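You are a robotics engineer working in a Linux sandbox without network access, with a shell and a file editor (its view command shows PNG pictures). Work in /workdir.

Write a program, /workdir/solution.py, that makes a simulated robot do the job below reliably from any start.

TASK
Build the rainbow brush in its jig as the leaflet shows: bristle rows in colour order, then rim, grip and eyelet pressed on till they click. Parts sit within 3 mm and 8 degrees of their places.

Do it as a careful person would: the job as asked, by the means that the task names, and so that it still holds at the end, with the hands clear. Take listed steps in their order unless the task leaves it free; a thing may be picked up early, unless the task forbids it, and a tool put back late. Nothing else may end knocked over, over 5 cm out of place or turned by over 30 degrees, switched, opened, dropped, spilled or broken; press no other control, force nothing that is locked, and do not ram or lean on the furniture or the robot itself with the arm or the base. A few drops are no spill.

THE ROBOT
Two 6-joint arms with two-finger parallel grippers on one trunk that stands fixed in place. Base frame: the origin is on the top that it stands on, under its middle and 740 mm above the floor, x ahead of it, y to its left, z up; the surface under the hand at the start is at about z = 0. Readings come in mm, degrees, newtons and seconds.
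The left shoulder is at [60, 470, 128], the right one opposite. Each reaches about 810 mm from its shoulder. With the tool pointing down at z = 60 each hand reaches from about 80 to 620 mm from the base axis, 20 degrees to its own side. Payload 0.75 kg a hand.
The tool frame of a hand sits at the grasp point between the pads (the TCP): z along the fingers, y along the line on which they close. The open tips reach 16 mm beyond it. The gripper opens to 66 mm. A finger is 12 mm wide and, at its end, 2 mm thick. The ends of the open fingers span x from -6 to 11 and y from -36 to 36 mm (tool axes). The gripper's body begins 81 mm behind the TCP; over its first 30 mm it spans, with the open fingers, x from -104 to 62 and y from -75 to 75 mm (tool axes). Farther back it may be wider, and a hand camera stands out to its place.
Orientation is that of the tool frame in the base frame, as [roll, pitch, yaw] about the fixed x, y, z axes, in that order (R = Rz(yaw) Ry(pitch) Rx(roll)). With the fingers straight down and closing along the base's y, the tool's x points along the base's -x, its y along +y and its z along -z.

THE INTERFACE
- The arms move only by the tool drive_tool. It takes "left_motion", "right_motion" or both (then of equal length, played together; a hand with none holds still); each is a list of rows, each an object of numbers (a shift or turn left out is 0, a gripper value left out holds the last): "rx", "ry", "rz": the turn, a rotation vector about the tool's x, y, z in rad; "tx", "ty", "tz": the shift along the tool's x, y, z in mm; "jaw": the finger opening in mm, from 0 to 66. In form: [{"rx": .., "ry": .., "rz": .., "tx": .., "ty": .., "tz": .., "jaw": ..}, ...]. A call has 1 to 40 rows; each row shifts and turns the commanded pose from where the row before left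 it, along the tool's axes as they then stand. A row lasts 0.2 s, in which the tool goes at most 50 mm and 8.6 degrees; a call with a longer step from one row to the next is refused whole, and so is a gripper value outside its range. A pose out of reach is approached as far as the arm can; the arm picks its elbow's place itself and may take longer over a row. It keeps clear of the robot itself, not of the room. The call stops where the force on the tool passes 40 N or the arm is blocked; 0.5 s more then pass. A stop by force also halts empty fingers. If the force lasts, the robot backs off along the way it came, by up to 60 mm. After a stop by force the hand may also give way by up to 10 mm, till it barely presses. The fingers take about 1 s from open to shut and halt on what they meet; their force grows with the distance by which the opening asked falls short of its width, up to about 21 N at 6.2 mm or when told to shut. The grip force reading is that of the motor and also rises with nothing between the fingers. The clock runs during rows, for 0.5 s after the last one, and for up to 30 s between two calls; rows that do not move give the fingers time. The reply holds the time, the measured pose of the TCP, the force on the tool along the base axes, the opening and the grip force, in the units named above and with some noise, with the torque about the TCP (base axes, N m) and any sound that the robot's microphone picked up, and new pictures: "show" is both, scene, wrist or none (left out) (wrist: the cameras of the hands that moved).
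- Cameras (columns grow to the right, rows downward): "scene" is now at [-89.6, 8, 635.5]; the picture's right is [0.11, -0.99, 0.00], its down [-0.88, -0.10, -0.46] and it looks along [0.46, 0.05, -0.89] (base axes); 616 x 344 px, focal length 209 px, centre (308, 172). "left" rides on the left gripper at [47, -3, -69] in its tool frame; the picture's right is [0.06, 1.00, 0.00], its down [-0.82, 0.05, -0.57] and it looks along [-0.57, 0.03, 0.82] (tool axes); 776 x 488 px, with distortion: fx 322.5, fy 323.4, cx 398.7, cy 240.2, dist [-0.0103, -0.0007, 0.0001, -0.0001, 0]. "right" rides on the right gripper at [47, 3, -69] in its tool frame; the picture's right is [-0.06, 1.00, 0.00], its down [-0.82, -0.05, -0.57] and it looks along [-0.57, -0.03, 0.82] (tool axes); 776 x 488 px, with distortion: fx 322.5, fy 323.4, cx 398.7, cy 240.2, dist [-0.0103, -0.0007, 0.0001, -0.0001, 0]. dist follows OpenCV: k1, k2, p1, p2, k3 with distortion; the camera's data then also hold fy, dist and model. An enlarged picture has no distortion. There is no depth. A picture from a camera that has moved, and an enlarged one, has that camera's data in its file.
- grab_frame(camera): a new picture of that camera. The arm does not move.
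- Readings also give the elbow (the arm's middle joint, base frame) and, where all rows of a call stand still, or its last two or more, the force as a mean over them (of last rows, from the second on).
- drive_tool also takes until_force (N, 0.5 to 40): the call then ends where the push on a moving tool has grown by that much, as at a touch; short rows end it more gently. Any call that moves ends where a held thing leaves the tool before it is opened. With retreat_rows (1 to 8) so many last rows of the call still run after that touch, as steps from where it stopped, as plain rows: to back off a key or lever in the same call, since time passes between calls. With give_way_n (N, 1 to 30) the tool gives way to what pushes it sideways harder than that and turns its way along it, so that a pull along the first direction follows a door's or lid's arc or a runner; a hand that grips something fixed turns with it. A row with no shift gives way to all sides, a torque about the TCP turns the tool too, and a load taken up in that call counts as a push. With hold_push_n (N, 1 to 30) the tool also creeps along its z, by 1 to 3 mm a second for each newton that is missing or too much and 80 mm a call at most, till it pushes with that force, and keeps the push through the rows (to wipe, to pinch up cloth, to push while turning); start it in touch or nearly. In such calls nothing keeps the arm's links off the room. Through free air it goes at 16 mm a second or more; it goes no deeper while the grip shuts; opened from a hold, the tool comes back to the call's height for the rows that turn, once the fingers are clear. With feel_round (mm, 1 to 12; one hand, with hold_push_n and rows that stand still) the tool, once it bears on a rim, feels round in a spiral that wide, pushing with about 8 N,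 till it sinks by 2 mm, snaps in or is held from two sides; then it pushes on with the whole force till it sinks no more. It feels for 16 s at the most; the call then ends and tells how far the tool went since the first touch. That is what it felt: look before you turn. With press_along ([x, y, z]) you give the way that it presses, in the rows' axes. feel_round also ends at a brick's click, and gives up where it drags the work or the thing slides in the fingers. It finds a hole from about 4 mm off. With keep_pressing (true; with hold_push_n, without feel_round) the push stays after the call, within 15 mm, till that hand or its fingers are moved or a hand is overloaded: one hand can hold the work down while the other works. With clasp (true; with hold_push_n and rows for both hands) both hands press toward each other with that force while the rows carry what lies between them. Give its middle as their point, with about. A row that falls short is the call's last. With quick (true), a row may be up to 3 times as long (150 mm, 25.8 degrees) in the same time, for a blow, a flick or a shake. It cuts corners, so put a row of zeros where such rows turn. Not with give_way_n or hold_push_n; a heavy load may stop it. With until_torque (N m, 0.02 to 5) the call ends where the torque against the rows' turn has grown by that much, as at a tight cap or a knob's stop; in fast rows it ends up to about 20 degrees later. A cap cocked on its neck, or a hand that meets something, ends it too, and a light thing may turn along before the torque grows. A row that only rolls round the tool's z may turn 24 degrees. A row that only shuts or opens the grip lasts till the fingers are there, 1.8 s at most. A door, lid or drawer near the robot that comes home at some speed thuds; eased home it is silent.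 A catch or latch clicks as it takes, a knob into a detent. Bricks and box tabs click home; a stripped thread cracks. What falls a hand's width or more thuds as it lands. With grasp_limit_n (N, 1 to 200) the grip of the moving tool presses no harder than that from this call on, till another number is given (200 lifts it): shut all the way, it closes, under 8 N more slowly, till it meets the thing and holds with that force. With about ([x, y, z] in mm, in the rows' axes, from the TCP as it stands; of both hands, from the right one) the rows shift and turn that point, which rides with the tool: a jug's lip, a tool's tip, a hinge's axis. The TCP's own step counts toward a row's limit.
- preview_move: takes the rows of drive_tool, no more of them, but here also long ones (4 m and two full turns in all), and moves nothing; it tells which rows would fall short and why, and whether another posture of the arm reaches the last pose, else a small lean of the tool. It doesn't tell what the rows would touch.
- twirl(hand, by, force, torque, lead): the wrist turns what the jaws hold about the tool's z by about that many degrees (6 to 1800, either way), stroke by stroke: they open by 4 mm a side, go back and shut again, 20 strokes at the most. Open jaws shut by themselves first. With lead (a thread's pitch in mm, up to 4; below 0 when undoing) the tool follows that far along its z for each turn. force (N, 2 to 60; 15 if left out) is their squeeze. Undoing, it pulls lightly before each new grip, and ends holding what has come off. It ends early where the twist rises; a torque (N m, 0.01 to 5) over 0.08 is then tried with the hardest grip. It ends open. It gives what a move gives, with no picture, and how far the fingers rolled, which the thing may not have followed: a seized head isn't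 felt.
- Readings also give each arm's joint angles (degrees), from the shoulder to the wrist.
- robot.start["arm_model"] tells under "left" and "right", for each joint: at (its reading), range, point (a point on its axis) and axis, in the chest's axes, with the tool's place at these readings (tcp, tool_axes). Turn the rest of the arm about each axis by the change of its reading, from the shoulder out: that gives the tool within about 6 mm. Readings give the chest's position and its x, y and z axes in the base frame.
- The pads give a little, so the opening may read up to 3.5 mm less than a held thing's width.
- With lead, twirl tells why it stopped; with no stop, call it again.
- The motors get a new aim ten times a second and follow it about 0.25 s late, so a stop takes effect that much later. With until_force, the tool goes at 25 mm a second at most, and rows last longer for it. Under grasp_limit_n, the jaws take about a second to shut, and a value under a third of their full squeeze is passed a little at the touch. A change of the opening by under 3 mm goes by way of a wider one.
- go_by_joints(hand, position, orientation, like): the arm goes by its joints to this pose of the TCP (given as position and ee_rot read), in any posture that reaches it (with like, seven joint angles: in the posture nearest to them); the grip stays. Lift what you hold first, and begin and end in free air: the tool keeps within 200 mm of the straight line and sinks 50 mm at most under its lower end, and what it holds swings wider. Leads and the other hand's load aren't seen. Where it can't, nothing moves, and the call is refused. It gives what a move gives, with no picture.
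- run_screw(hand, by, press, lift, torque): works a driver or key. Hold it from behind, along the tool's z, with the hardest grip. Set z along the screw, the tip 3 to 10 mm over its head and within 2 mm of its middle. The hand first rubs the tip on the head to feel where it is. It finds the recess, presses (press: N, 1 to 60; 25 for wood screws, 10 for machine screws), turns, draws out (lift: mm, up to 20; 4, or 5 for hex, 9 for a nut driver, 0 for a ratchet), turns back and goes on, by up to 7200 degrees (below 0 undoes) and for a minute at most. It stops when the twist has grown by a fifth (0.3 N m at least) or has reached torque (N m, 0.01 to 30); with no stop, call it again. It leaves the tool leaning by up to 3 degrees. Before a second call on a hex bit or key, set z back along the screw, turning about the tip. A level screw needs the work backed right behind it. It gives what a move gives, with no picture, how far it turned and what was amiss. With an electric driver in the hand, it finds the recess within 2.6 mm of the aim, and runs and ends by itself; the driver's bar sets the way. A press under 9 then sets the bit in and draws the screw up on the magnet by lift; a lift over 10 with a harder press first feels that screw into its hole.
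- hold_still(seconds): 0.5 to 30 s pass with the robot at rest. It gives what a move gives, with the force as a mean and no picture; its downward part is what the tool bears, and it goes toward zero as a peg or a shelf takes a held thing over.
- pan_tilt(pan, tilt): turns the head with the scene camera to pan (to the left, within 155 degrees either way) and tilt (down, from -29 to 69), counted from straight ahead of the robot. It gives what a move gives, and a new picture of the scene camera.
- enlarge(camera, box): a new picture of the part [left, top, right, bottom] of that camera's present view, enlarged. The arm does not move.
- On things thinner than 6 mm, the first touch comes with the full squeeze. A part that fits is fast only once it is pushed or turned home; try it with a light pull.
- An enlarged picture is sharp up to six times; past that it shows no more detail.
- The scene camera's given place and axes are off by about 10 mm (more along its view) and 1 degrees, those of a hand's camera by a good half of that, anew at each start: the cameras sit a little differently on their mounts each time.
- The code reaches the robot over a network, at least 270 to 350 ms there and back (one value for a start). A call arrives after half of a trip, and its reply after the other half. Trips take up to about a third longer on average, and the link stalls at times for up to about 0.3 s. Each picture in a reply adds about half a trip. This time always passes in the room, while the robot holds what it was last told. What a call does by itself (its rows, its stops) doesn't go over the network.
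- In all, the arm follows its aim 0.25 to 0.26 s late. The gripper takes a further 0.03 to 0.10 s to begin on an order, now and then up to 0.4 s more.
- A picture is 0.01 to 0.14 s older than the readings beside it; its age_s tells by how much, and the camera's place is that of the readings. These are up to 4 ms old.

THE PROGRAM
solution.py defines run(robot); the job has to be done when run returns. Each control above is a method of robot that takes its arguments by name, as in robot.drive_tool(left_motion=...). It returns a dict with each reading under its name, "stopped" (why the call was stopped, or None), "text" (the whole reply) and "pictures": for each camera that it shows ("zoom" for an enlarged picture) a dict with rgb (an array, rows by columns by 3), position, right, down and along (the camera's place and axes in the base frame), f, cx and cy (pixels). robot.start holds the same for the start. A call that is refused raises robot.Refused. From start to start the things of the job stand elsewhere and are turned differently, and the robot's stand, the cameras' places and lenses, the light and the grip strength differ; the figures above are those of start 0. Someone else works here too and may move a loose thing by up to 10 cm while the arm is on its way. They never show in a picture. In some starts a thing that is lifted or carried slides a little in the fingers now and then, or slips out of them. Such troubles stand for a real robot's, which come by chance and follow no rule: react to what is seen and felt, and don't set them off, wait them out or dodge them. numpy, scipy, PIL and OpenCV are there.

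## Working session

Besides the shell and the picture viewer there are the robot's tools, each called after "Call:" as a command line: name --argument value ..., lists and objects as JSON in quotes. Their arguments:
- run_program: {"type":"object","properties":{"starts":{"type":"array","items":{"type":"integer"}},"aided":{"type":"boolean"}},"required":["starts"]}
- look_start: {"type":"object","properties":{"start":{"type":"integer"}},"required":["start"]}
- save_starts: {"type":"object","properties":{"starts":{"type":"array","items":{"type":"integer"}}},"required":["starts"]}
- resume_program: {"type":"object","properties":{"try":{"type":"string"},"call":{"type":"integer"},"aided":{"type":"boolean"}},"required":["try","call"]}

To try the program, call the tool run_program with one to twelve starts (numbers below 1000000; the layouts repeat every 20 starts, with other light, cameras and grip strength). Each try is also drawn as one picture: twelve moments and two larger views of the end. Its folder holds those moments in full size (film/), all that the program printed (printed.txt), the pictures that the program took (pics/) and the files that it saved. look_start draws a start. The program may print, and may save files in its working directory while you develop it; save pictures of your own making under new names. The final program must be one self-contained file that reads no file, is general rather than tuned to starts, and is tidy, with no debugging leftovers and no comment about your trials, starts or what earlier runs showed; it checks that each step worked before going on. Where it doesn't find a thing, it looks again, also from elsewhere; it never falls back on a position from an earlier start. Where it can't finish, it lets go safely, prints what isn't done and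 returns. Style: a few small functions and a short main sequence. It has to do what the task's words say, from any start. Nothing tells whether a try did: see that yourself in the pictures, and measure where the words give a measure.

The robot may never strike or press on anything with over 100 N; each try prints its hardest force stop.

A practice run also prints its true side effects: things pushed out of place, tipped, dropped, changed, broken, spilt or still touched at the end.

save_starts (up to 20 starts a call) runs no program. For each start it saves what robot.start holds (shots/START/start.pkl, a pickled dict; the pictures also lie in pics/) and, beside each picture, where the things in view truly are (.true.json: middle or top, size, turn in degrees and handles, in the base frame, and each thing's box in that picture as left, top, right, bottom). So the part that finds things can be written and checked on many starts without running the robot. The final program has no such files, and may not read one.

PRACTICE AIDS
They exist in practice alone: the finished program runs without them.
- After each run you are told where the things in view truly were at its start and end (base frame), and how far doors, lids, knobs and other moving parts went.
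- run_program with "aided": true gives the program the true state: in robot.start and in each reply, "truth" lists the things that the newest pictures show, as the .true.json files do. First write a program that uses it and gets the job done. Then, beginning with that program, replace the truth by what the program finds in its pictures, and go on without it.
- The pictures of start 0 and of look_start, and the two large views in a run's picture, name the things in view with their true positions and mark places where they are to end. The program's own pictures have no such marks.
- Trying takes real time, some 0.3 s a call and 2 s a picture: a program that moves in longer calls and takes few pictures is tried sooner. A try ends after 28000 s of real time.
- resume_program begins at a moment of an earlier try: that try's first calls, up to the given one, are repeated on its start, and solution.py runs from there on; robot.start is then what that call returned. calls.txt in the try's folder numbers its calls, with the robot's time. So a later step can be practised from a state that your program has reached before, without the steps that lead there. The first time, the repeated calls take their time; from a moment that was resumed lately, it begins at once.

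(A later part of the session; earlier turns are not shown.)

Call:
run_program --starts '[103,106,107,108,110,111,112,113,114,115,116,117]' --aided true

```text
start 103: the program ran to its end; ended at 688 s after 471 calls; force stops 0; side effects: none; picture: runs/041_start103/film.png
truly, at the start (base frame, mm): red bristle row middle [40.0, 189.0, 14.0], turned 69.0 degrees; orange bristle row middle [416.0, -116.0, 14.0], turned 124.0 degrees; yellow bristle row middle [164.0, 29.0, 14.0], turned -40.0 degrees; green bristle row middle [69.0, -103.0, 14.0], turned -125.0 degrees; teal bristle row middle [412.0, -55.0, 14.0], turned -118.0 degrees; blue bristle row middle [203.0, -117.0, 14.0], turned -58.0 degrees; purple bristle row middle [371.0, 165.0, 14.0], turned -154.0 degrees; brush rim middle [218.0, -216.0, 5.0], turned 2.0 degrees; handle grip middle [114.0, 185.0, 6.0], turned -31.0 degrees; hanging eyelet middle [85.0, -57.0, 7.0], turned 177.0 degrees; brush body middle [320.0, -36.0, 16.0], turned -90.0 degrees; leaflet middle [597.0, -47.0, 133.0], turned -93.0 degrees; eyelet stand middle [285.0, -350.0, 5.0], turned -90.0 degrees
truly, at the end (base frame, mm): orange bristle row middle [320.0, -62.0, 29.0], turned 89.0 degrees; yellow bristle row middle [320.0, -76.0, 29.0], turned -91.0 degrees; green bristle row middle [319.0, -90.0, 29.0], turned -91.0 degrees; teal bristle row middle [319.0, -104.0, 29.0], turned -91.0 degrees; blue bristle row middle [319.0, -119.0, 29.0], turned -91.0 degrees; purple bristle row middle [319.0, -132.0, 29.0], turned 90.0 degrees; brush rim middle [319.0, -90.0, 25.0], turned 90.0 degrees; handle grip middle [320.0, 17.0, 21.0], turned -91.0 degrees; hanging eyelet middle [321.0, 65.0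, 20.0], turned 171.0 degrees; eyelet stand middle [285.0, -350.0, 5.0], turned -90.0 degrees
  set down 56 [260.   0.   0.   0.   0.   0.] 0.0 [([238.0, 0.0, 14.0], 0.0, 0)]
  set down 311 [260.  20.   0.   0.   0.   0.] 0.0 [([241.0, 21.0, 14.0], -1.0, 0)]
  PRESS ON TOP hanging eyelet 458
fitted 10 calls 471

start 106: the program ran to its end; ended at 1739 s after 1088 calls; force stops 0; side effects: rb body was pushed out of place; picture: runs/041_start106/film.png
truly, at the start (base frame, mm): red bristle row middle [311.0, 169.0, 14.0], turned -149.0 degrees; orange bristle row middle [453.0, -25.0, 14.0], turned 110.0 degrees; yellow bristle row middle [205.0, 114.0, 14.0], turned 162.0 degrees; teal bristle row middle [228.0, 46.0, 14.0], turned -115.0 degrees; blue bristle row middle [530.0, -425.0, 14.0], turned -117.0 degrees; purple bristle row middle [408.0, 201.0, 14.0], turned 133.0 degrees; brush rim middle [259.0, -176.0, 5.0], turned -97.0 degrees; handle grip middle [408.0, 105.0, 6.0], turned 68.0 degrees; hanging eyelet middle [393.0, -323.0, 7.0], turned -96.0 degrees; brush body middle [370.0, -86.0, 16.0], turned -90.0 degrees; leaflet middle [651.0, -15.0, 133.0], turned -90.0 degrees; eyelet stand middle [335.0, -400.0, 5.0], turned -90.0 degrees
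truly, at the end (base frame, mm): red bristle row middle [141.0, 31.0, 21.0], turned -91.0 degrees; orange bristle row middle [141.0, 45.0, 21.0], turned -90.0 degrees; yellow bristle row middle [141.0, 58.0, 21.0], turned -91.0 degrees; green bristle row middle [142.0, 72.0, 21.0], turned 90.0 degrees; teal bristle row middle [142.0, 86.0, 21.0], turned 90.0 degrees; blue bristle row middle [142.0, 100.0, 21.0], turned 89.0 degrees; purple bristle row middle [142.0, 115.0, 21.0], turned -91.0 degrees; brush rim middle [141.0, 72.0, 17.0], turned 89.0 degrees; handle grip middle [408.0, 105.0, 6.0], turned 68.0 degrees; hanging eyelet middle [393.0, -323.0, 7.0], turned -96.0 degrees; eyelet stand middle [335.0, -400.0, 5.0], turned -90.0 degrees
  set down 65 [280. -20.   0.   0.   0.  30.] 0.0 [([281.0, -1.0, 14.0], 30.0, 0)]
  set down 192 [280. -40.   0.   0.   0.   0.] 0.0 [([281.0, -20.0, 14.0], 0.0, 0)]
  set down 358 [280. -40.   0.   0.   0.   0.] 0.0 [([282.0, -22.0, 14.0], 0.0, 0)]
brush rim: the look does not show it home
brush rim: the brush is not seen in its jig
  TROUBLE 466 [([368.0, -145.0, 55.0], -90.0, 2)]
  set down 476 [220. -80.   0.   0.   0.  30.] 0.0 [([222.0, -59.0, 17.0], 30.0, 0)]
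brush rim: the brush rim is not where it was
  TROUBLE 495 [([222.0, -59.0, 17.0], 30.0, 0)]
  MISS brush rim 632
  MISS brush rim 641
  MISS brush rim 652
brush rim: the brush is not seen in its jig
  TROUBLE 655 [([370.0, -149.0, 38.0], 90.0, 4)]
  set down 665 [140.  20.   0.  -0.  -0. -90.] 0.0 [([139.0, 34.0, 17.0], 90.0, 0)]
  MISS brush rim 700
  MISS brush rim 715
brush rim: the right arm does not get where it is sent
  TROUBLE 722 [([362.0, -142.0, 31.0], 91.0, 5)]
  set down 733 [140.  60.   0.  -0.  -0. -90.] 0.0 [([141.0, 72.0, 17.0], 89.0, 0)]
brush rim: the brush rim is not where it was
  TROUBLE 748 [([141.0, 72.0, 17.0], 89.0, 0)]
brush rim: the brush rim is not found where an arm can take it
  TROUBLE 928 [([141.0, 72.0, 17.0], 89.0, 0)]
brush rim: the brush rim is not where it was
  TROUBLE 1040 [([141.0, 72.0, 17.0], 89.0, 0)]
brush rim: the brush rim is not where it was
  TROUBLE 1082 [([141.0, 72.0, 17.0], 89.0, 0)]
the brush rim could not be fitted
fitted 7 calls 1088

start 107: the program ran to its end; ended at 775 s after 508 calls; force stops 0; side effects: none; picture: runs/041_start107/film.png
truly, at the start (base frame, mm): red bristle row middle [292.0, 227.0, 14.0], turned -140.0 degrees; orange bristle row middle [329.0, -255.0, 14.0], turned -107.0 degrees; yellow bristle row middle [52.0, 84.0, 14.0], turned 4.0 degrees; green bristle row middle [137.0, -318.0, 14.0], turned -69.0 degrees; teal bristle row middle [240.0, 135.0, 14.0], turned -167.0 degrees; blue bristle row middle [191.0, -85.0, 14.0], turned 30.0 degrees; purple bristle row middle [96.0, 24.0, 14.0], turned -4.0 degrees; brush rim middle [128.0, -218.0, 5.0], turned 100.0 degrees; handle grip middle [261.0, 27.0, 6.0], turned 92.0 degrees; brush body middle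 [320.0, -36.0, 16.0], turned -90.0 degrees; leaflet middle [551.0, -28.0, 133.0], turned -105.0 degrees; eyelet stand middle [285.0, -350.0, 5.0], turned -90.0 degrees
truly, at the end (base frame, mm): red bristle row middle [319.0, -49.0, 29.0], turned 90.0 degrees; brush rim middle [319.0, -91.0, 25.0], turned 90.0 degrees; handle grip middle [319.0, 16.0, 21.0], turned 90.0 degrees; hanging eyelet middle [320.0, 64.0, 20.0], turned 46.0 degrees; eyelet stand middle [285.0, -350.0, 5.0], turned -90.0 degrees
  set down 59 [240. -20.   0.   0.   0.  30.] 0.0 [([230.0, -23.0, 14.0], 30.0, 0)]
  set down 248 [240. -20.   0.   0.   0.  30.] 0.0 [([230.0, -21.0, 14.0], 31.0, 0)]
  #377 stopped in row 15 (right hand): the held thing left the tool; the commanded pose is now the measured one ['stopped in row 15 (right hand): the held thing left the tool; the commanded pose is now the measured one']
brush rim: the right arm was stopped in row 15 (right hand): the held thing left the tool; the commanded pose is now the measured one
  TROUBLE 377 [([233.0, -91.0, 5.0], 93.0, 0)]
fitted 10 calls 508

start 108: the program ran to its end; ended at 910 s after 594 calls; force stops 0; side effects: none; picture: runs/041_start108/film.png
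truly, at the start (base frame, mm): red bristle row middle [113.0, 80.0, 14.0], turned -52.0 degrees; orange bristle row middle [350.0, -20.0, 14.0], turned 58.0 degrees; yellow bristle row middle [498.0, 291.0, 14.0], turned 71.0 degrees; green bristle row middle [138.0, -140.0, 14.0], turned -106.0 degrees; teal bristle row middle [600.0, 223.0, 14.0], turned -172.0 degrees; blue bristle row middle [495.0, -17.0, 14.0], turned 169.0 degrees; purple bristle row middle [424.0, 117.0, 14.0], turned -97.0 degrees; brush rim middle [532.0, -462.0, 5.0], turned -153.0 degrees; handle grip middle [250.0, -88.0, 6.0], turned 54.0 degrees; hanging eyelet middle [242.0, -171.0, 7.0], turned 170.0 degrees; brush body middle [420.0, -36.0, 16.0], turned -90.0 degrees; eyelet stand middle [385.0, -350.0, 5.0], turned -90.0 degrees; leaflet middle [685.0, -40.0, 133.0], turned -95.0 degrees
truly, at the end (base frame, mm): red bristle row middle [420.0, -48.0, 29.0], turned -90.0 degrees; orange bristle row middle [420.0, -62.0, 29.0], turned 90.0 degrees; yellow bristle row middle [420.0, -76.0, 29.0], turned -90.0 degrees; teal bristle row middle [420.0, -104.0, 29.0], turned -90.0 degrees; purple bristle row middle [421.0, -132.0, 29.0], turned 90.0 degrees; brush rim middle [420.0, -90.0, 25.0], turned -89.0 degrees; handle grip middle [420.0, 17.0, 21.0], turned 90.0 degrees; hanging eyelet middle [420.0, 65.0, 20.0], turned 18.0 degrees; eyelet stand middle [385.0, -350.0, 5.0], turned -90.0 degrees
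  set down 149 [ 340.   40.    0.   -0.   -0. -150.] 0.0 [([308.0, 47.0, 14.0], -150.0, 0)]
  set down 248 [340.  20.   0.  -0.  -0. -90.] 0.0 [([312.0, 30.0, 14.0], -90.0, 0)]
  set down 315 [ 360. -100.    0.    0.    0.  180.] 0.0 [([328.0, -88.0, 14.0], -179.0, 0)]
  set down 376 [360.  40.   0.  -0.  -0. -90.] 0.0 [([330.0, 47.0, 14.0], 90.0, 0)]
brush rim: the brush rim is not where it was
  TROUBLE 430 [([607.0, -514.0, 5.0], -174.0, 0)]
  set down 537 [340. -40.   0.   0.   0. 120.] 0.0 [([307.0, -24.0, 7.0], 49.0, 0)]
  PRESS ON TOP hanging eyelet 581
fitted 10 calls 594

start 110: the program ran to its end; ended at 874 s after 563 calls; force stops 0; side effects: none; picture: runs/041_start110/film.png
truly, at the start (base frame, mm): red bristle row middle [232.0, 150.0, 14.0], turned -25.0 degrees; orange bristle row middle [428.0, -47.0, 14.0], turned 95.0 degrees; yellow bristle row middle [244.0, 85.0, 14.0], turned -7.0 degrees; green bristle row middle [404.0, -395.0, 14.0], turned 0.0 degrees; teal bristle row middle [167.0, 30.0, 14.0], turned 65.0 degrees; blue bristle row middle [331.0, -210.0, 14.0], turned 96.0 degrees; purple bristle row middle [423.0, 38.0, 14.0], turned 16.0 degrees; brush rim middle [189.0, -114.0, 5.0], turned -128.0 degrees; handle grip middle [374.0, 297.0, 6.0], turned 29.0 degrees; hanging eyelet middle [275.0, -272.0, 7.0], turned 89.0 degrees; brush body middle [320.0, -36.0, 16.0], turned -90.0 degrees; leaflet middle [588.0, 36.0, 133.0], turned -97.0 degrees; eyelet stand middle [285.0, -350.0, 5.0], turned -90.0 degrees
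truly, at the end (base frame, mm): red bristle row middle [319.0, -49.0, 29.0], turned -90.0 degrees; orange bristle row middle [319.0, -63.0, 29.0], turned 90.0 degrees; yellow bristle row middle [319.0, -77.0, 29.0], turned 90.0 degrees; purple bristle row middle [319.0, -133.0, 29.0], turned 90.0 degrees; brush rim middle [319.0, -91.0, 25.0], turned -90.0 degrees; handle grip middle [319.0, 16.0, 21.0], turned -90.0 degrees; hanging eyelet middle [320.0, 64.0, 20.0], turned 174.0 degrees; eyelet stand middle [285.0, -350.0, 5.0], turned -90.0 degrees
  set down 56 [240.   0.   0.   0.   0.   0.] 0.0 [([244.0, 4.0, 14.0], 179.0, 0)]
  set down 151 [240.   0.   0.   0.   0. 180.] 0.0 [([242.0, 3.0, 14.0], 0.0, 0)]
  set down 212 [240.   0.   0.   0.   0. 180.] 0.0 [([239.0, 4.0, 14.0], 0.0, 0)]
  MISS yellow bristle row 243
  MISS teal bristle row 320
  set down 397 [240.   0.   0.   0.   0.   0.] 0.0 [([244.0, 2.0, 14.0], -1.0, 0)]
  PRESS ON TOP hanging eyelet 549
fitted 10 calls 563

start 111: the program crashed; ended at 950 s after 566 calls; force stops 0; side effects: rb rim is still touched; picture: runs/041_start111/film.png
truly, at the start (base frame, mm): red bristle row middle [228.0, -142.0, 14.0], turned -4.0 degrees; orange bristle row middle [26.0, -150.0, 14.0], turned 44.0 degrees; yellow bristle row middle [247.0, 122.0, 14.0], turned 76.0 degrees; green bristle row middle [25.0, -261.0, 14.0], turned -97.0 degrees; teal bristle row middle [131.0, 218.0, 14.0], turned 160.0 degrees; blue bristle row middle [298.0, -328.0, 14.0], turned -109.0 degrees; purple bristle row middle [185.0, 85.0, 14.0], turned 143.0 degrees; brush rim middle [-60.0, -361.0, 5.0], turned 106.0 degrees; handle grip middle [249.0, 34.0, 6.0], turned -153.0 degrees;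 leaflet middle [450.0, -129.0, 133.0], turned -89.0 degrees; brush body middle [170.0, -86.0, 16.0], turned -90.0 degrees; eyelet stand middle [135.0, -400.0, 5.0], turned -90.0 degrees
truly, at the end (base frame, mm): red bristle row middle [176.0, -98.0, 32.0], turned 90.0 degrees; orange bristle row middle [171.0, -112.0, 29.0], turned 90.0 degrees; yellow bristle row middle [171.0, -126.0, 29.0], turned -89.0 degrees; green bristle row middle [171.0, -140.0, 29.0], turned -89.0 degrees; teal bristle row middle [171.0, -154.0, 29.0], turned -90.0 degrees; blue bristle row middle [172.0, -168.0, 29.0], turned -90.0 degrees; purple bristle row middle [172.0, -182.0, 29.0], turned 90.0 degrees; brush rim middle [179.0, -135.0, 195.0], turned -89.0 degrees; handle grip middle [249.0, 34.0, 6.0], turned -153.0 degrees; hanging eyelet middle [112.0, -322.0, 7.0], turned -100.0 degrees; brush body middle [171.0, -86.0, 16.0], turned -90.0 degrees; leaflet middle [450.0, -129.0, 133.0], turned -89.0 degrees; eyelet stand middle [135.0, -400.0, 5.0], turned -90.0 degrees

brush rim: the brush is not seen in its jig
  TROUBLE 548 [([173.0, -132.0, 38.0], -90.0, 7)]
brush rim: there is no free path for the right arm
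  TROUBLE 550 [([173.0, -134.0, 53.0], -91.0, 9)]
brush rim: there is no free path for the right arm
  TROUBLE 552 [([175.0, -133.0, 70.0], -90.0, 9)]
brush rim: there is no free path for the right arm
  TROUBLE 554 [([175.0, -133.0, 87.0], -90.0, 9)]
brush rim: there is no free path for the right arm
  TROUBLE 556 [([177.0, -132.0, 106.0], -90.0, 9)]
brush rim: there is no free path for the right arm
  TROUBLE 558 [([178.0, -132.0, 125.0], -90.0, 9)]
brush rim: there is no free path for the right arm
  TROUBLE 560 [([178.0, -133.0, 142.0], -90.0, 10)]
brush rim: there is no free path for the right arm
  TROUBLE 562 [([178.0, -133.0, 160.0], -89.0, 10)]
brush rim: there is no free path for the right arm
  TROUBLE 564 [([179.0, -134.0, 178.0], -89.0, 10)]
the brush rim could not be fitted
Traceback (most recent call last):
  File "solution.py", line 1467, in main
    try: build(b)
         ~~~~~^^^
  File "solution.py", line 1388, in build
    install(part, bench)
    ~~~~~~~^^^^^^^^^^^^^
  File "solution.py", line 1382, in install
    raise Trouble("the %s could not be fitted" % part.name)
<run_path>.Trouble: the brush rim could not be fitted

During handling of the above exception, another exception occurred:

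Traceback (most recent call last):
  File "solution.py", line 1449, in run
    try: main(Rec(robot))
         ~~~~^^^^^^^^^^^^
  File "solution.py", line 1468, in main
    except Trouble as t: say(t); make_safe(b)
                                 ~~~~~~~~~^^^
  File "solution.py", line 1362, in make_safe
    set_down(arm, bench)
    ~~~~~~~~^^^^^^^^^^^^
  File "solution.py", line 1171, in set_down
    place = places[carry(arm, [raised(frame @ T @ stance, 10) for T in places])]
                   ~~~~~^^^^^^^^^^^^^^^^^^^^^^^^^^^^^^^^^^^^^^^^^^^^^^^^^^^^^^^
  File "solution.py", line 1129, in carry
    return arm.go([T @ inv(arm.held) for T in places], height, 10)
           ~~~~~~^^^^^^^^^^^^^^^^^^^^^^^^^^^^^^^^^^^^^^^^^^^^^^^^^
  File "solution.py", line 639, in go
    raise Trouble("there is no free path for the %s arm" % self.side)
<run_path>.Trouble: there is no free path for the right arm

start 112: the program ran to its end; ended at 797 s after 539 calls; force stops 0; side effects: none; picture: runs/041_start112/film.png
truly, at the start (base frame, mm): red bristle row middle [249.0, 169.0, 14.0], turned -22.0 degrees; orange bristle row middle [50.0, -90.0, 14.0], turned -137.0 degrees; yellow bristle row middle [261.0, 96.0, 14.0], turned -55.0 degrees; green bristle row middle [142.0, -116.0, 14.0], turned 85.0 degrees; teal bristle row middle [142.0, 293.0, 14.0], turned 108.0 degrees; blue bristle row middle [168.0, -258.0, 14.0], turned 22.0 degrees; purple bristle row middle [284.0, -96.0, 14.0], turned 116.0 degrees; brush rim middle [-16.0, -276.0, 5.0], turned 135.0 degrees; handle grip middle [131.0, 213.0, 6.0], turned 0.0 degrees; hanging eyelet middle [134.0, -12.0, 7.0], turned -43.0 degrees; eyelet stand middle [185.0, -400.0, 5.0], turned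 -90.0 degrees; leaflet middle [453.0, 67.0, 133.0], turned -93.0 degrees; brush body middle [220.0, -86.0, 16.0], turned -90.0 degrees
truly, at the end (base frame, mm): red bristle row middle [220.0, -98.0, 29.0], turned 90.0 degrees; orange bristle row middle [220.0, -113.0, 29.0], turned -90.0 degrees; yellow bristle row middle [220.0, -126.0, 29.0], turned 90.0 degrees; green bristle row middle [220.0, -140.0, 29.0], turned 90.0 degrees; teal bristle row middle [220.0, -154.0, 29.0], turned -90.0 degrees; blue bristle row middle [220.0, -169.0, 29.0], turned 90.0 degrees; purple bristle row middle [220.0, -182.0, 29.0], turned -90.0 degrees; brush rim middle [219.0, -141.0, 25.0], turned 90.0 degrees; handle grip middle [220.0, -34.0, 21.0], turned -90.0 degrees; hanging eyelet middle [220.0, 14.0, 20.0], turned -44.0 degrees; eyelet stand middle [185.0, -400.0, 5.0], turned -90.0 degrees
  set down 57 [120. -60.   0.   0.   0. 180.] 0.0 [([134.0, -63.0, 14.0], -1.0, 0)]
  set down 179 [ 100.  -60.    0.   -0.   -0. -120.] 0.0 [([115.0, -64.0, 14.0], 59.0, 0)]
  set down 279 [ 100.  -60.    0.   -0.   -0. -120.] 0.0 [([114.0, -63.0, 14.0], -121.0, 0)]
  MISS purple bristle row 382
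  MISS handle grip 468
  PRESS ON TOP hanging eyelet 525
fitted 10 calls 539

start 113: the program ran to its end; ended at 1322 s after 877 calls; force stops 0; side effects: none; picture: runs/041_start113/film.png
truly, at the start (base frame, mm): red bristle row middle [247.0, 11.0, 14.0], turned -27.0 degrees; orange bristle row middle [99.0, -156.0, 14.0], turned 165.0 degrees; yellow bristle row middle [213.0, 94.0, 14.0], turned -17.0 degrees; green bristle row middle [344.0, -351.0, 14.0], turned -5.0 degrees; teal bristle row middle [51.0, 91.0, 14.0], turned 134.0 degrees; blue bristle row middle [2.0, -79.0, 14.0], turned -152.0 degrees; purple bristle row middle [255.0, 348.0, 14.0], turned -80.0 degrees; brush rim middle [138.0, -321.0, 5.0], turned 170.0 degrees; handle grip middle [91.0, -4.0, 6.0], turned 172.0 degrees; hanging eyelet middle [6.0, -327.0, 7.0], turned 169.0 degrees; leaflet middle [390.0, 2.0, 133.0], turned -88.0 degrees; brush body middle [170.0, -86.0, 16.0], turned -90.0 degrees
truly, at the end (base frame, mm): red bristle row middle [169.0, -98.0, 29.0], turned 90.0 degrees; orange bristle row middle [170.0, -113.0, 29.0], turned 90.0 degrees; yellow bristle row middle [169.0, -126.0, 29.0], turned -90.0 degrees; green bristle row middle [169.0, -140.0, 29.0], turned 90.0 degrees; teal bristle row middle [169.0, -155.0, 29.0], turned 90.0 degrees; blue bristle row middle [169.0, -168.0, 29.0], turned -90.0 degrees; purple bristle row middle [169.0, -182.0, 29.0], turned -90.0 degrees; brush rim middle [169.0, -140.0, 25.0], turned 90.0 degrees; handle grip middle [170.0, -33.0, 21.0], turned -90.0 degrees; hanging eyelet middle [170.0, 15.0, 20.0], turned 137.0 degrees; eyelet stand middle [135.0, -400.0, 5.0], turned -90.0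 degrees
  set down 155 [ 160.  140.    0.   -0.   -0. -120.] 0.0 [([147.0, 140.0, 14.0], -120.0, 0)]
  set down 178 [ 120.  140.    0.   -0.   -0. -120.] 0.0 [([106.0, 140.0, 14.0], 60.0, 0)]
  set down 203 [ 80. 160.   0.   0.   0. -60.] 0.0 [([69.0, 159.0, 14.0], -60.0, 0)]
  set down 226 [200. 160.   0.  -0.  -0. -90.] 0.0 [([187.0, 159.0, 14.0], 90.0, 0)]
  set down 249 [ 160.  140.    0.   -0.   -0. -120.] 0.0 [([147.0, 138.0, 14.0], -120.0, 0)]
  set down 272 [ 120.  140.    0.   -0.   -0. -120.] 0.0 [([107.0, 139.0, 14.0], 60.0, 0)]
  set down 297 [ 80. -80.   0.   0.   0. 120.] 0.0 [([65.0, -77.0, 14.0], 120.0, 0)]
  set down 468 [  60. -140.    0.    0.    0.   30.] 0.0 [([44.0, -135.0, 14.0], -149.0, 0)]
  set down 532 [ 160.  140.    0.   -0.   -0. -120.] 0.0 [([147.0, 139.0, 14.0], 60.0, 0)]
  set down 557 [ 120.  140.    0.   -0.   -0. -120.] 0.0 [([105.0, 139.0, 14.0], -120.0, 0)]
  set down 584 [ 80. 160.   0.   0.   0. -60.] 0.0 [([69.0, 159.0, 14.0], 120.0, 0)]
  set down 607 [200. 160.   0.  -0.  -0. -90.] 0.0 [([189.0, 157.0, 14.0], -90.0, 0)]
  set down 630 [ 160.  140.    0.   -0.   -0. -120.] 0.0 [([147.0, 139.0, 14.0], 60.0, 0)]
  set down 653 [ 80. -80.   0.   0.   0. 120.] 0.0 [([65.0, -77.0, 14.0], 120.0, 0)]
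  set down 746 [  20. -180.    0.    0.    0.    0.] 0.0 [([9.0, -175.0, 5.0], -180.0, 0)]
  PRESS ON TOP hanging eyelet 863
fitted 10 calls 877

start 114: the program ran to its end; ended at 1084 s after 758 calls; force stops 0; side effects: none; picture: runs/041_start114/film.png
truly, at the start (base frame, mm): red bristle row middle [314.0, 170.0, 14.0], turned 73.0 degrees; orange bristle row middle [215.0, 78.0, 14.0], turned 170.0 degrees; yellow bristle row middle [271.0, 412.0, 14.0], turned -136.0 degrees; green bristle row middle [183.0, -368.0, 14.0], turned 85.0 degrees; teal bristle row middle [113.0, 269.0, 14.0], turned -41.0 degrees; blue bristle row middle [408.0, -126.0, 14.0], turned 92.0 degrees; purple bristle row middle [273.0, 284.0, 14.0], turned 54.0 degrees; brush rim middle [122.0, -198.0, 5.0], turned -99.0 degrees; handle grip middle [218.0, -34.0, 6.0], turned -96.0 degrees; eyelet stand middle [285.0, -300.0, 5.0], turned -90.0 degrees; leaflet middle [569.0, 118.0, 133.0], turned -88.0 degrees
truly, at the end (base frame, mm): red bristle row middle [321.0, 2.0, 29.0], turned -89.0 degrees; orange bristle row middle [321.0, -12.0, 29.0], turned -89.0 degrees; yellow bristle row middle [321.0, -26.0, 29.0], turned -89.0 degrees; green bristle row middle [321.0, -40.0, 29.0], turned -89.0 degrees; teal bristle row middle [321.0, -54.0, 29.0], turned 90.0 degrees; blue bristle row middle [321.0, -68.0, 29.0], turned 91.0 degrees; purple bristle row middle [321.0, -82.0, 29.0], turned -90.0 degrees; brush rim middle [321.0, -40.0, 25.0], turned -89.0 degrees; handle grip middle [320.0, 67.0, 21.0], turned -89.0 degrees; hanging eyelet middle [320.0, 115.0, 20.0], turned 18.0 degrees; eyelet stand middle [285.0, -300.0, 5.0], turned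 -90.0 degrees
  set down 56 [160.  80.   0.   0.   0. 180.] 0.0 [([175.0, 61.0, 14.0], 180.0, 0)]
  set down 171 [160.  80.   0.   0.   0. 180.] 0.0 [([174.0, 63.0, 14.0], -180.0, 0)]
  MISS yellow bristle row 204
green bristle row: the right arm was out of reach
  TROUBLE 237 [([183.0, -368.0, 14.0], 85.0, 0)]
green bristle row: the right arm was out of reach
  TROUBLE 271 [([183.0, -368.0, 14.0], 85.0, 0)]
green bristle row: the right arm was out of reach
  TROUBLE 305 [([183.0, -368.0, 14.0], 85.0, 0)]
green bristle row: the right arm was out of reach
  TROUBLE 339 [([183.0, -368.0, 14.0], 85.0, 0)]
green bristle row: the right arm was out of reach
  TROUBLE 373 [([183.0, -368.0, 14.0], 85.0, 0)]
  set down 460 [220.  80.   0.   0.   0. 180.] 0.0 [([235.0, 63.0, 14.0], 0.0, 0)]
  MISS teal bristle row 491
  set down 567 [220.  80.   0.   0.   0. 180.] 0.0 [([234.0, 61.0, 14.0], -179.0, 0)]
  set down 702 [200.  60.   0.   0.   0.   0.] 0.0 [([218.0, 45.0, 7.0], 48.0, 0)]
  PRESS ON TOP hanging eyelet 745
fitted 10 calls 758

start 115: the program ran to its end; ended at 2052 s after 1208 calls; force stops 0; side effects: none; picture: runs/041_start115/film.png
truly, at the start (base frame, mm): red bristle row middle [396.0, 339.0, 14.0], turned 111.0 degrees; orange bristle row middle [438.0, -41.0, 14.0], turned 9.0 degrees; yellow bristle row middle [229.0, -38.0, 14.0], turned 73.0 degrees; green bristle row middle [481.0, -417.0, 14.0], turned -144.0 degrees; teal bristle row middle [227.0, 15.0, 14.0], turned 58.0 degrees; blue bristle row middle [310.0, -346.0, 14.0], turned 147.0 degrees; purple bristle row middle [259.0, 101.0, 14.0], turned 120.0 degrees; brush rim middle [272.0, -479.0, 5.0], turned 168.0 degrees; handle grip middle [408.0, 162.0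, 6.0], turned -105.0 degrees; hanging eyelet middle [468.0, -202.0, 7.0], turned -135.0 degrees; brush body middle [370.0, -86.0, 16.0], turned -90.0 degrees; leaflet middle [645.0, -62.0, 133.0], turned -91.0 degrees; eyelet stand middle [335.0, -400.0, 5.0], turned -90.0 degrees
truly, at the end (base frame, mm): red bristle row middle [371.0, -99.0, 29.0], turned 91.0 degrees; orange bristle row middle [371.0, -112.0, 29.0], turned 91.0 degrees; yellow bristle row middle [371.0, -126.0, 29.0], turned 91.0 degrees; green bristle row middle [371.0, -140.0, 29.0], turned -89.0 degrees; teal bristle row middle [371.0, -155.0, 29.0], turned 91.0 degrees; blue bristle row middle [371.0, -168.0, 29.0], turned -89.0 degrees; purple bristle row middle [371.0, -182.0, 29.0], turned 91.0 degrees; brush rim middle [418.0, -179.0, 18.0], turned -123.0 degrees; handle grip middle [408.0, 162.0, 6.0], turned -105.0 degrees; hanging eyelet middle [468.0, -202.0, 7.0], turned -135.0 degrees; eyelet stand middle [335.0, -400.0, 5.0], turned -90.0 degrees
red bristle row: the left camera does not find the jig
  TROUBLE 62 [([396.0, 339.0, 14.0], 111.0, 0)]
  set down 120 [160.  40.   0.   0.   0. 120.] 0.0 [([164.0, 44.0, 14.0], 119.0, 0)]
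  set down 381 [160.  20.   0.   0.   0. 150.] 0.0 [([161.0, 27.0, 14.0], 149.0, 0)]
  #445 stopped in row 22 (right hand): the held thing left the tool; the commanded pose is now the measured one ['stopped in row 22 (right hand): the held thing left the tool; the commanded pose is now the measured one']
brush rim: the right arm was stopped in row 22 (right hand): the held thing left the tool; the commanded pose is now the measured one
  TROUBLE 445 [([418.0, -179.0, 18.0], -123.0, 23)]
brush rim: the brush rim is not found where an arm can take it
  TROUBLE 610 [([418.0, -179.0, 18.0], -123.0, 23)]
brush rim: the brush rim is not found where an arm can take it
  TROUBLE 770 [([418.0, -179.0, 18.0], -123.0, 23)]
brush rim: the brush rim is not found where an arm can take it
  TROUBLE 912 [([418.0, -179.0, 18.0], -123.0, 23)]
brush rim: the brush rim is not found where an arm can take it
  TROUBLE 1063 [([418.0, -179.0, 18.0], -123.0, 23)]
brush rim: the brush rim is not found where an arm can take it
  TROUBLE 1205 [([418.0, -179.0, 18.0], -123.0, 23)]
the brush rim could not be fitted
fitted 7 calls 1208

start 116: the program ran to its end; ended at 737 s after 476 calls; force stops 0; side effects: none; picture: runs/041_start116/film.png
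truly, at the start (base frame, mm): red bristle row middle [393.0, 64.0, 14.0], turned 69.0 degrees; orange bristle row middle [76.0, -285.0, 14.0], turned -76.0 degrees; yellow bristle row middle [363.0, 147.0, 14.0], turned -114.0 degrees; green bristle row middle [260.0, -359.0, 14.0], turned 2.0 degrees; teal bristle row middle [155.0, 92.0, 14.0], turned 116.0 degrees; blue bristle row middle [477.0, -155.0, 14.0], turned 75.0 degrees; purple bristle row middle [180.0, -21.0, 14.0], turned -76.0 degrees; brush rim middle [177.0, -196.0, 5.0], turned -151.0 degrees; handle grip middle [161.0, -81.0, 6.0], turned 62.0 degrees; hanging eyelet middle [469.0, -419.0, 7.0], turned -169.0 degrees; brush body middle [370.0, -86.0, 16.0], turned -90.0 degrees; leaflet middle [651.0, -44.0, 133.0], turned -87.0 degrees; eyelet stand middle [335.0, -400.0, 5.0], turned -90.0 degrees
truly, at the end (base frame, mm): red bristle row middle [369.0, -98.0, 29.0], turned 89.0 degrees; orange bristle row middle [369.0, -111.0, 29.0], turned -90.0 degrees; yellow bristle row middle [369.0, -125.0, 29.0], turned -90.0 degrees; green bristle row middle [369.0, -140.0, 29.0], turned 89.0 degrees; teal bristle row middle [369.0, -154.0, 29.0], turned 89.0 degrees; blue bristle row middle [369.0, -168.0, 29.0], turned 90.0 degrees; brush rim middle [369.0, -140.0, 25.0], turned -90.0 degrees; handle grip middle [370.0, -33.0, 21.0], turned 89.0 degrees; hanging eyelet middle [370.0, 15.0, 20.0], turned -77.0 degrees; eyelet stand middle [335.0, -400.0, 5.0], turned -90.0 degrees
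  set down 59 [280. -20.   0.   0.   0.   0.] 0.0 [([290.0, -19.0, 14.0], -1.0, 0)]
  set down 179 [280. -20.   0.   0.   0.   0.] 0.0 [([288.0, -19.0, 14.0], 179.0, 0)]
  PRESS ON TOP hanging eyelet 463
fitted 10 calls 476

start 117: the program ran to its end; ended at 954 s after 603 calls; force stops 0; side effects: none; picture: runs/041_start117/film.png
truly, at the start (base frame, mm): red bristle row middle [407.0, 215.0, 14.0], turned -154.0 degrees; orange bristle row middle [127.0, -261.0, 14.0], turned -175.0 degrees; yellow bristle row middle [299.0, 58.0, 14.0], turned -21.0 degrees; green bristle row middle [325.0, -282.0, 14.0], turned 77.0 degrees; teal bristle row middle [208.0, 187.0, 14.0], turned -138.0 degrees; blue bristle row middle [313.0, -352.0, 14.0], turned -28.0 degrees; purple bristle row middle [141.0, 243.0, 14.0], turned 62.0 degrees; brush rim middle [265.0, -127.0, 5.0], turned 64.0 degrees; handle grip middle [82.0, -131.0, 6.0], turned 62.0 degrees; hanging eyelet middle [-31.0, -184.0, 7.0], turned -82.0 degrees; leaflet middle [435.0, -36.0, 133.0], turned -91.0 degrees; brush body middle [170.0, -86.0, 16.0], turned -90.0 degrees
truly, at the end (base frame, mm): red bristle row middle [170.0, -99.0, 29.0], turned -90.0 degrees; orange bristle row middle [170.0, -113.0, 29.0], turned -90.0 degrees; yellow bristle row middle [170.0, -127.0, 29.0], turned 90.0 degrees; green bristle row middle [170.0, -141.0, 29.0], turned 90.0 degrees; teal bristle row middle [170.0, -155.0, 29.0], turned -90.0 degrees; blue bristle row middle [170.0, -169.0, 29.0], turned 90.0 degrees; purple bristle row middle [170.0, -183.0, 29.0], turned 90.0 degrees; brush rim middle [170.0, -140.0, 25.0], turned 90.0 degrees; handle grip middle [170.0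, -33.0, 21.0], turned 90.0 degrees; hanging eyelet middle [170.0, 15.0, 20.0], turned -109.0 degrees; eyelet stand middle [135.0, -400.0, 5.0], turned -90.0 degrees
  set down 61 [180. 140.   0.  -0.  -0. -90.] 0.0 [([181.0, 143.0, 14.0], -94.0, 0)]
  set down 84 [260. -20.   0.   0.   0.   0.] 0.0 [([260.0, -18.0, 14.0], 180.0, 0)]
  set down 206 [  20. -140.    0.   -0.   -0.  -90.] 0.0 [([16.0, -134.0, 14.0], 90.0, 0)]
  set down 271 [  80. -220.    0.    0.    0.    0.] 0.0 [([78.0, -214.0, 14.0], 0.0, 0)]
  set down 331 [260. -20.   0.   0.   0.   0.] 0.0 [([260.0, -19.0, 14.0], 180.0, 0)]
  MISS teal bristle row 365
  set down 444 [260. -20.   0.   0.   0.   0.] 0.0 [([259.0, -18.0, 14.0], 0.0, 0)]
  PRESS ON TOP hanging eyelet 588
fitted 10 calls 603
```

```bash
cd /workdir && cat > det.sh <<'E'
#!/bin/bash
# det.sh dir from to : detail lines between two call numbers
awk -v a=$2 -v b=$3 '{ if (match($0,/^ #[0-9]+/)) n=substr($0,3,RLENGTH-2)+0; if (n>=a && n<=b) print }' runs/$1/detail.txt | grep -v CKPT | cut -c1-${4:-150} | sed 's/  */ /g'
E
chmod +x det.sh; ./det.sh 041_start106 428 466; echo; ./det.sh 041_start111 530 548
```

```text
 #429 brush 0.92 [ 377. -148.1 30.1 4.2 5.8 -91.1]
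 #429 jig 0.94 [376.7 -93.1 -1.1 0.9 -0.9 -91.1]
 hover 429 [-1.31 0.01 0.99] held [ 0.5 0.1 -6.3 -1.4 13. 0.1]
 dip [ 0.93 1.34 -0.78] [-4.3, -4.4, 0.2] [([371.0, -146.0, 29.0], -90.0, 2)]
 push [-6.08 -5.18 -2.14] [5.5, -0.6, 8.5] [([365.0, -139.0, 29.0], -90.0, 0)]
 level [-4.65 -1.16 -1.92] [1.4, 2.6, 4.5] [([368.0, -140.0, 26.0], -90.0, 3), ([369.0, -86.0, 16.0], -90.0, 0)]
 press 5 [-3.9 1.3 -2.9] [3.5, 4.8, 10.4] 
 #434 None ['heard: snap']
 press 10 [-4.2 1.1 -2. ] [2.2, 2.3, 13.3] snap
 #439 jig 0.84 [376.8 -92.9 -1.4 1.2 -1.2 -91.1]
 #439 brush 0.73 [ 374.8 -142.7 19.9 0.6 -2.3 -91.3]
 home? 439 0.73 [-4.2 -0.6 1.4 0.3 -1.1 -0.3] [([369.0, -140.0, 25.0], -90.0, 0), ([370.0, -86.0, 16.0], -91.0, 0)]
brush rim: the look does not show it home
 #444 brush 0.29 [ 367. -146.1 19.5 -0. -0. 106.3]
 find 444 ['0 0.29'] [ 367. -146.1 19.5 106.3] [([369.0, -140.0, 25.0], -90.0, 0)]
 #448 brush 0.84 [ 374. -143. 19.6 0.1 -0.2 88.3]
 find 448 ['0 0.84'] [ 374. -143. 19.6 88.3] [([369.0, -140.0, 25.0], -90.0, 0)]
 #458 brush 0.77 [ 374.4 -143.7 20.6 -0.1 -0.2 -91.6]
 shut 462 width 58.0 57.5 [-0.7 0.1 -0.1 -0. -0.1 0. ]
 #466 brush 0.70 [ 373.6 -148.3 50.6 1.6 1.4 -90.9]
 #466 jig 0.46 [376.8 -92.8 -0.7 0.8 -1.2 -91.2]
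 #466 jig 0.30 [ 386.8 -104. -5.9 1. -1.3 -87.5]
brush rim: the brush is not seen in its jig
 TROUBLE 466 [([368.0, -145.0, 55.0], -90.0, 2)]

 #533 brush 0.88 [ -47.3 -364.8 1. 0.2 0.1 106.2]
 #535 brush 0.92 [ -47.4 -364.4 1.1 0.1 -0. 106.2]
 shut 539 width 58.0 57.0 [ 1.1 -0.5 -1.2 0.2 0.6 -0.2]
 #544 brush 0.19 [ 182.3 -139.3 53.4 -1.2 2.2 -89. ]
 #544 brush 0.81 [ 181.9 -140.5 52.1 -11.3 -5.7 -89.5]
 #544 jig 0.78 [180. -83.1 -1.6 -0.5 0.7 -89.9]
 #546 brush 0.80 [ 182.6 -131.7 39.1 -1.3 2.3 -90. ]
 #546 jig 0.58 [179.8 -82.4 -0.5 -0.7 1.4 -90. ]
 #546 jig 0.19 [180.9 -96.3 -1.2 -0.9 0.5 -95.2]
 hover 546 [-6.34 0.97 15.49] held [ 3.8 -0.4 -2.4 0.1 -31.2 0.3]
 #548 brush 0.73 [ 181.7 -131.9 34.6 1.2 6.9 -90.7]
 #548 jig 0.35 [179.4 -82.9 -0.2 -1.2 0.9 -90.2]
 #548 jig 0.08 [ 182.2 -110.9 3.3 -1.2 1.3 -95.6]
brush rim: the brush is not seen in its jig
 TROUBLE 548 [([173.0, -132.0, 38.0], -90.0, 7)]
brush rim: there is no free path for the right arm
 TROUBLE 550 [([173.0, -134.0, 53.0], -91.0, 9)]
brush rim: there is no free path for the right arm
 TROUBLE 552 [([175.0, -133.0, 70.0], -90.0, 9)]
brush rim: there is no free path for the right arm
 TROUBLE 554 [([175.0, -133.0, 87.0], -90.0, 9)]
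brush rim: there is no free path for the right arm
 TROUBLE 556 [([177.0, -132.0, 106.0], -90.0, 9)]
brush rim: there is no free path for the right arm
 TROUBLE 558 [([178.0, -132.0, 125.0], -90.0, 9)]
brush rim: there is no free path for the right arm
 TROUBLE 560 [([178.0, -133.0, 142.0], -90.0, 10)]
brush rim: there is no free path for the right arm
 TROUBLE 562 [([178.0, -133.0, 160.0], -89.0, 10)]
brush rim: there is no free path for the right arm
 TROUBLE 564 [([179.0, -134.0, 178.0], -89.0, 10)]
```

```bash
cd /workdir && wc -l src/*.py dev/*.py && cat mk.sh && cat src/a_geom.py src/b_shapes.py
```

```text
    54 src/a_geom.py
    87 src/b_shapes.py
   310 src/c_vision.py
   277 src/d_arm.py
   122 src/e_parts.py
   168 src/f_bench.py
   370 src/g_work.py
    17 dev/an1.py
     7 dev/an10.py
    16 dev/an11.py
    25 dev/an12.py
    25 dev/an13.py
     7 dev/an14.py
    27 dev/an15.py
    27 dev/an16.py
    21 dev/an17.py
    17 dev/an18.py
     7 dev/an19.py
     6 dev/an2.py
    17 dev/an20.py
    15 dev/an21.py
    20 dev/an3.py
    29 dev/an4.py
    21 dev/an5.py
    16 dev/an6.py
    14 dev/an7.py
    12 dev/an8.py
    21 dev/an9.py
    57 dev/base.py
    34 dev/cal1.py
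    43 dev/cal2.py
    26 dev/cal3.py
     9 dev/calls.py
    16 dev/col.py
    12 dev/crop.py
    62 dev/dbg.py
    15 dev/e1.py
     9 dev/e10.py
    17 dev/e11.py
    20 dev/e12.py
    18 dev/e13.py
    23 dev/e14.py
     6 dev/e15.py
    13 dev/e16.py
     1 dev/e17.py
     6 dev/e18.py
    13 dev/e19.py
    47 dev/e2.py
     9 dev/e20.py
    16 dev/e21.py
    24 dev/e22.py
     6 dev/e23.py
    46 dev/e24.py
     5 dev/e25.py
    18 dev/e3.py
    22 dev/e4.py
    11 dev/e5.py
    12 dev/e6.py
    15 dev/e7.py
    17 dev/e8.py
    12 dev/e9.py
     9 dev/ed.py
    15 dev/eylib.py
    24 dev/fin.py
    26 dev/kin.py
    14 dev/lib.py
    14 dev/moved.py
    11 dev/pitch.py
    60 dev/prt.py
    27 dev/replay.py
    24 dev/servo.py
    21 dev/sv.py
    13 dev/sv2.py
    10 dev/t1.py
    97 dev/trk.py
    25 dev/vis.py
    13 dev/x_common.py
  2818 total
#!/bin/bash
# mk.sh experiment.py [checkpoint.pkl]
cd /workdir; cat src/[a-g]_*.py dev/dbg.py > solution.py
[ -n "$2" ] && echo "STATE='$(base64 -w0 $2)'" >> solution.py
cat dev/x_common.py $1 >> solution.py
import copy
from itertools import islice

import cv2
import numpy as np
from numpy.linalg import inv, norm
from scipy.optimize import least_squares
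from scipy.spatial.transform import Rotation


# ------------------------------------------------------------------ geometry (mm, degrees)

def pose(shift=(0, 0, 0), turn=(0, 0, 0)):
    """A 4x4 pose from a shift and a rotation vector."""
    T = np.eye(4)
    T[:3, :3] = cv2.Rodrigues(np.radians(np.array(turn, float)))[0]
    T[:3, 3] = shift
    return T


def turn_of(T):
    return Rotation.from_matrix(T[:3, :3]).as_rotvec(degrees=True)


def flat(x, y, yaw, z=0):
    return pose((x, y, z), (0, 0, yaw))


def yaw_of(T):
    return np.degrees(np.arctan2(T[1, 0] - T[0, 1], T[0, 0] + T[1, 1]))


def apply(T, points):
    return np.asarray(points) @ T[:3, :3].T + T[:3, 3]


def raised(T, dz):
    return pose((0, 0, dz)) @ T


def level(T):
    return flat(T[0, 3], T[1, 3], yaw_of(T), T[2, 3])


def tilt_of(T):
    return np.degrees(np.arccos(np.clip(T[2, 2], -1, 1)))


def between(A, B, step=30, swing=8):
    """Evenly spaced poses after A, up to B."""
    shift, turn = B[:3, 3] - A[:3, 3], turn_of(B @ inv(A))
    n = int(max(1, np.ceil(norm(shift) / step), np.ceil(norm(turn) / swing)))
    return [pose(A[:3, 3] + shift * k / n, turn * k / n) @ pose(turn=turn_of(A)) for k in range(1, n + 1)]


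# ------------------------------------------------------------------ shapes, as lists of convex solids

def oval(a, b, z, power=2, n=32, at=(0, 0)):
    t = np.arange(n) * 2 * np.pi / n
    c, s = np.cos(t), np.sin(t)
    return np.c_[at[0] + a * np.sign(c) * abs(c) ** (2 / power),
                 at[1] + b * np.sign(s) * abs(s) ** (2 / power), np.full(n, z)]


def block(width, length, height, radius):
    """A box with rounded edges, standing on z = 0."""
    ball = np.array(list(np.ndindex(2, 2, 2))[1:], float)
    ball *= radius / norm(ball, axis=1, keepdims=True)
    corner = np.array([width, length, height]) / 2 - radius + ball
    return np.vstack([corner * (1 - 2 * np.array(s)) for s in np.ndindex(2, 2, 2)]) + (0, 0, height / 2)


def row_solids(length, count, pitch):
    solids = [block(9, length, 9, 1.1)]
    for at in [(x, (k - (count - 1) / 2) * pitch) for x in (-2.2, 2.2) for k in range(count)]:
        for sections in (((1.05, 8.7), (0.75, 25.9)), ((1.17, 25.9), (0.95, 28))):
            solids.append(np.vstack([oval(r, r, z, n=6, at=at) for r, z in sections]))
    return solids


def rim_solids():
    sections = ((62, 29, 0), (62, 29, 8.2), (61.4, 28.4, 8.8), (51.2, 17.6, 8.8), (51.2, 17.6, 4))
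    rings = np.stack([oval(a, b, z, 3, 48) for a, b, z in sections], 1)
    return [np.vstack([rings[k - 1], rings[k]]) for k in range(48)]


def eyelet_solids():
    return [np.vstack([oval(r, r, z) for r, z in sections])
            for sections in (((9, 6), (9, 12.5), (7.5, 14)), ((5, 0), (5, 6)))]


def finger_solids(opening, length):
    """The last millimetres of both fingers, in the frame of the fingertips."""
    return [np.array([(x, side * (opening / 2 - 0.1 + y), -d) for d in (0, length)
                      for x in (5 + 0.225 * d, -5 - 0.34 * d) for y in (0.09 * d, 1.55 + 0.36 * d)])
            for side in (1, -1)]


SLOT_LENGTHS = (29.8, 37.8, 42.8, 44.8, 42.8, 37.8, 29.8)
HEAD, POCKET, HOLE = 54, -53, -101      # along the brush body, which is the x axis of the jig


def jig_edges():
    """Points on the jig's edges, their directions, and the sign of the brightness step outwards."""
    def outline(corners, sign, step=2.0):
        for a, b in zip(corners, np.roll(corners, -1, 0)):
            n = max(1, int(norm(b - a) / step) - 1)
            for k in range(n):
                yield [*(a + (b - a) * (k + 1) / (n + 1)), *(b - a), sign]

    def rectangle(x, width, length, z):
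        return np.array([(x + u * width / 2, v * length / 2, z) for u, v in ((-1, -1), (1, -1), (1, 1), (-1, 1))])

    edges = []
    for k, length in enumerate(SLOT_LENGTHS):
        edges += outline(rectangle(HEAD + 14 * (k - 3), 9.8, length, 24), 1)
    edges += outline(oval(55.9, 24.3, 24, 3, 96, (HEAD, 0)), 0, 9)
    edges += [e for e in outline(oval(62, 29, 20, 3, 96, (HEAD, 0)), 0, 9) if e[0] > 0 or abs(e[1]) > 13]
    handle = np.array([(-8, 11.8, 20), (-104, 14, 20), (-112, 12, 20), (-116, 7, 20)])
    edges += [e for e in outline(np.vstack([handle, handle[::-1] * (1, -1, 1)]), 0, 2.5) if e[0] < -9]
    edges += outline(rectangle(POCKET, 60.8, 15.8, 20), 1)
    edges += outline(oval(5.3, 5.3, 20, at=(HOLE, 0)), 1)
    edges += [e for e in outline(rectangle(0, 280, 92, 8), -1, 5) if abs(e[0]) < 134 or abs(e[1]) < 40]
    edges = np.array(edges)
    return edges[:, :3], edges[:, 3:6], edges[:, 6]


JIG_EDGES = jig_edges()
JIG_BLOCK = block(280, 92, 8, 1)
BRUSH_BLOCK = block(240, 62, 44, 1)
LEAFLET_BLOCK = np.array([(x, y, z) for x in (-210, 210) for y, z in ((-96, 0), (96, 0), (0, 265))], float)


def jig_plan(x, y):
    return 2 * ((abs(x) < 140) & (abs(y) < 46)) - ((abs(x) < 160) & (abs(y) < 70))


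def leaflet_plan(x, y):
    """The foot of its front."""
    return 2 * ((abs(x) < 210) & (abs(y + 76) < 20)) - ((abs(x) < 240) & (abs(y + 90) < 34))
```

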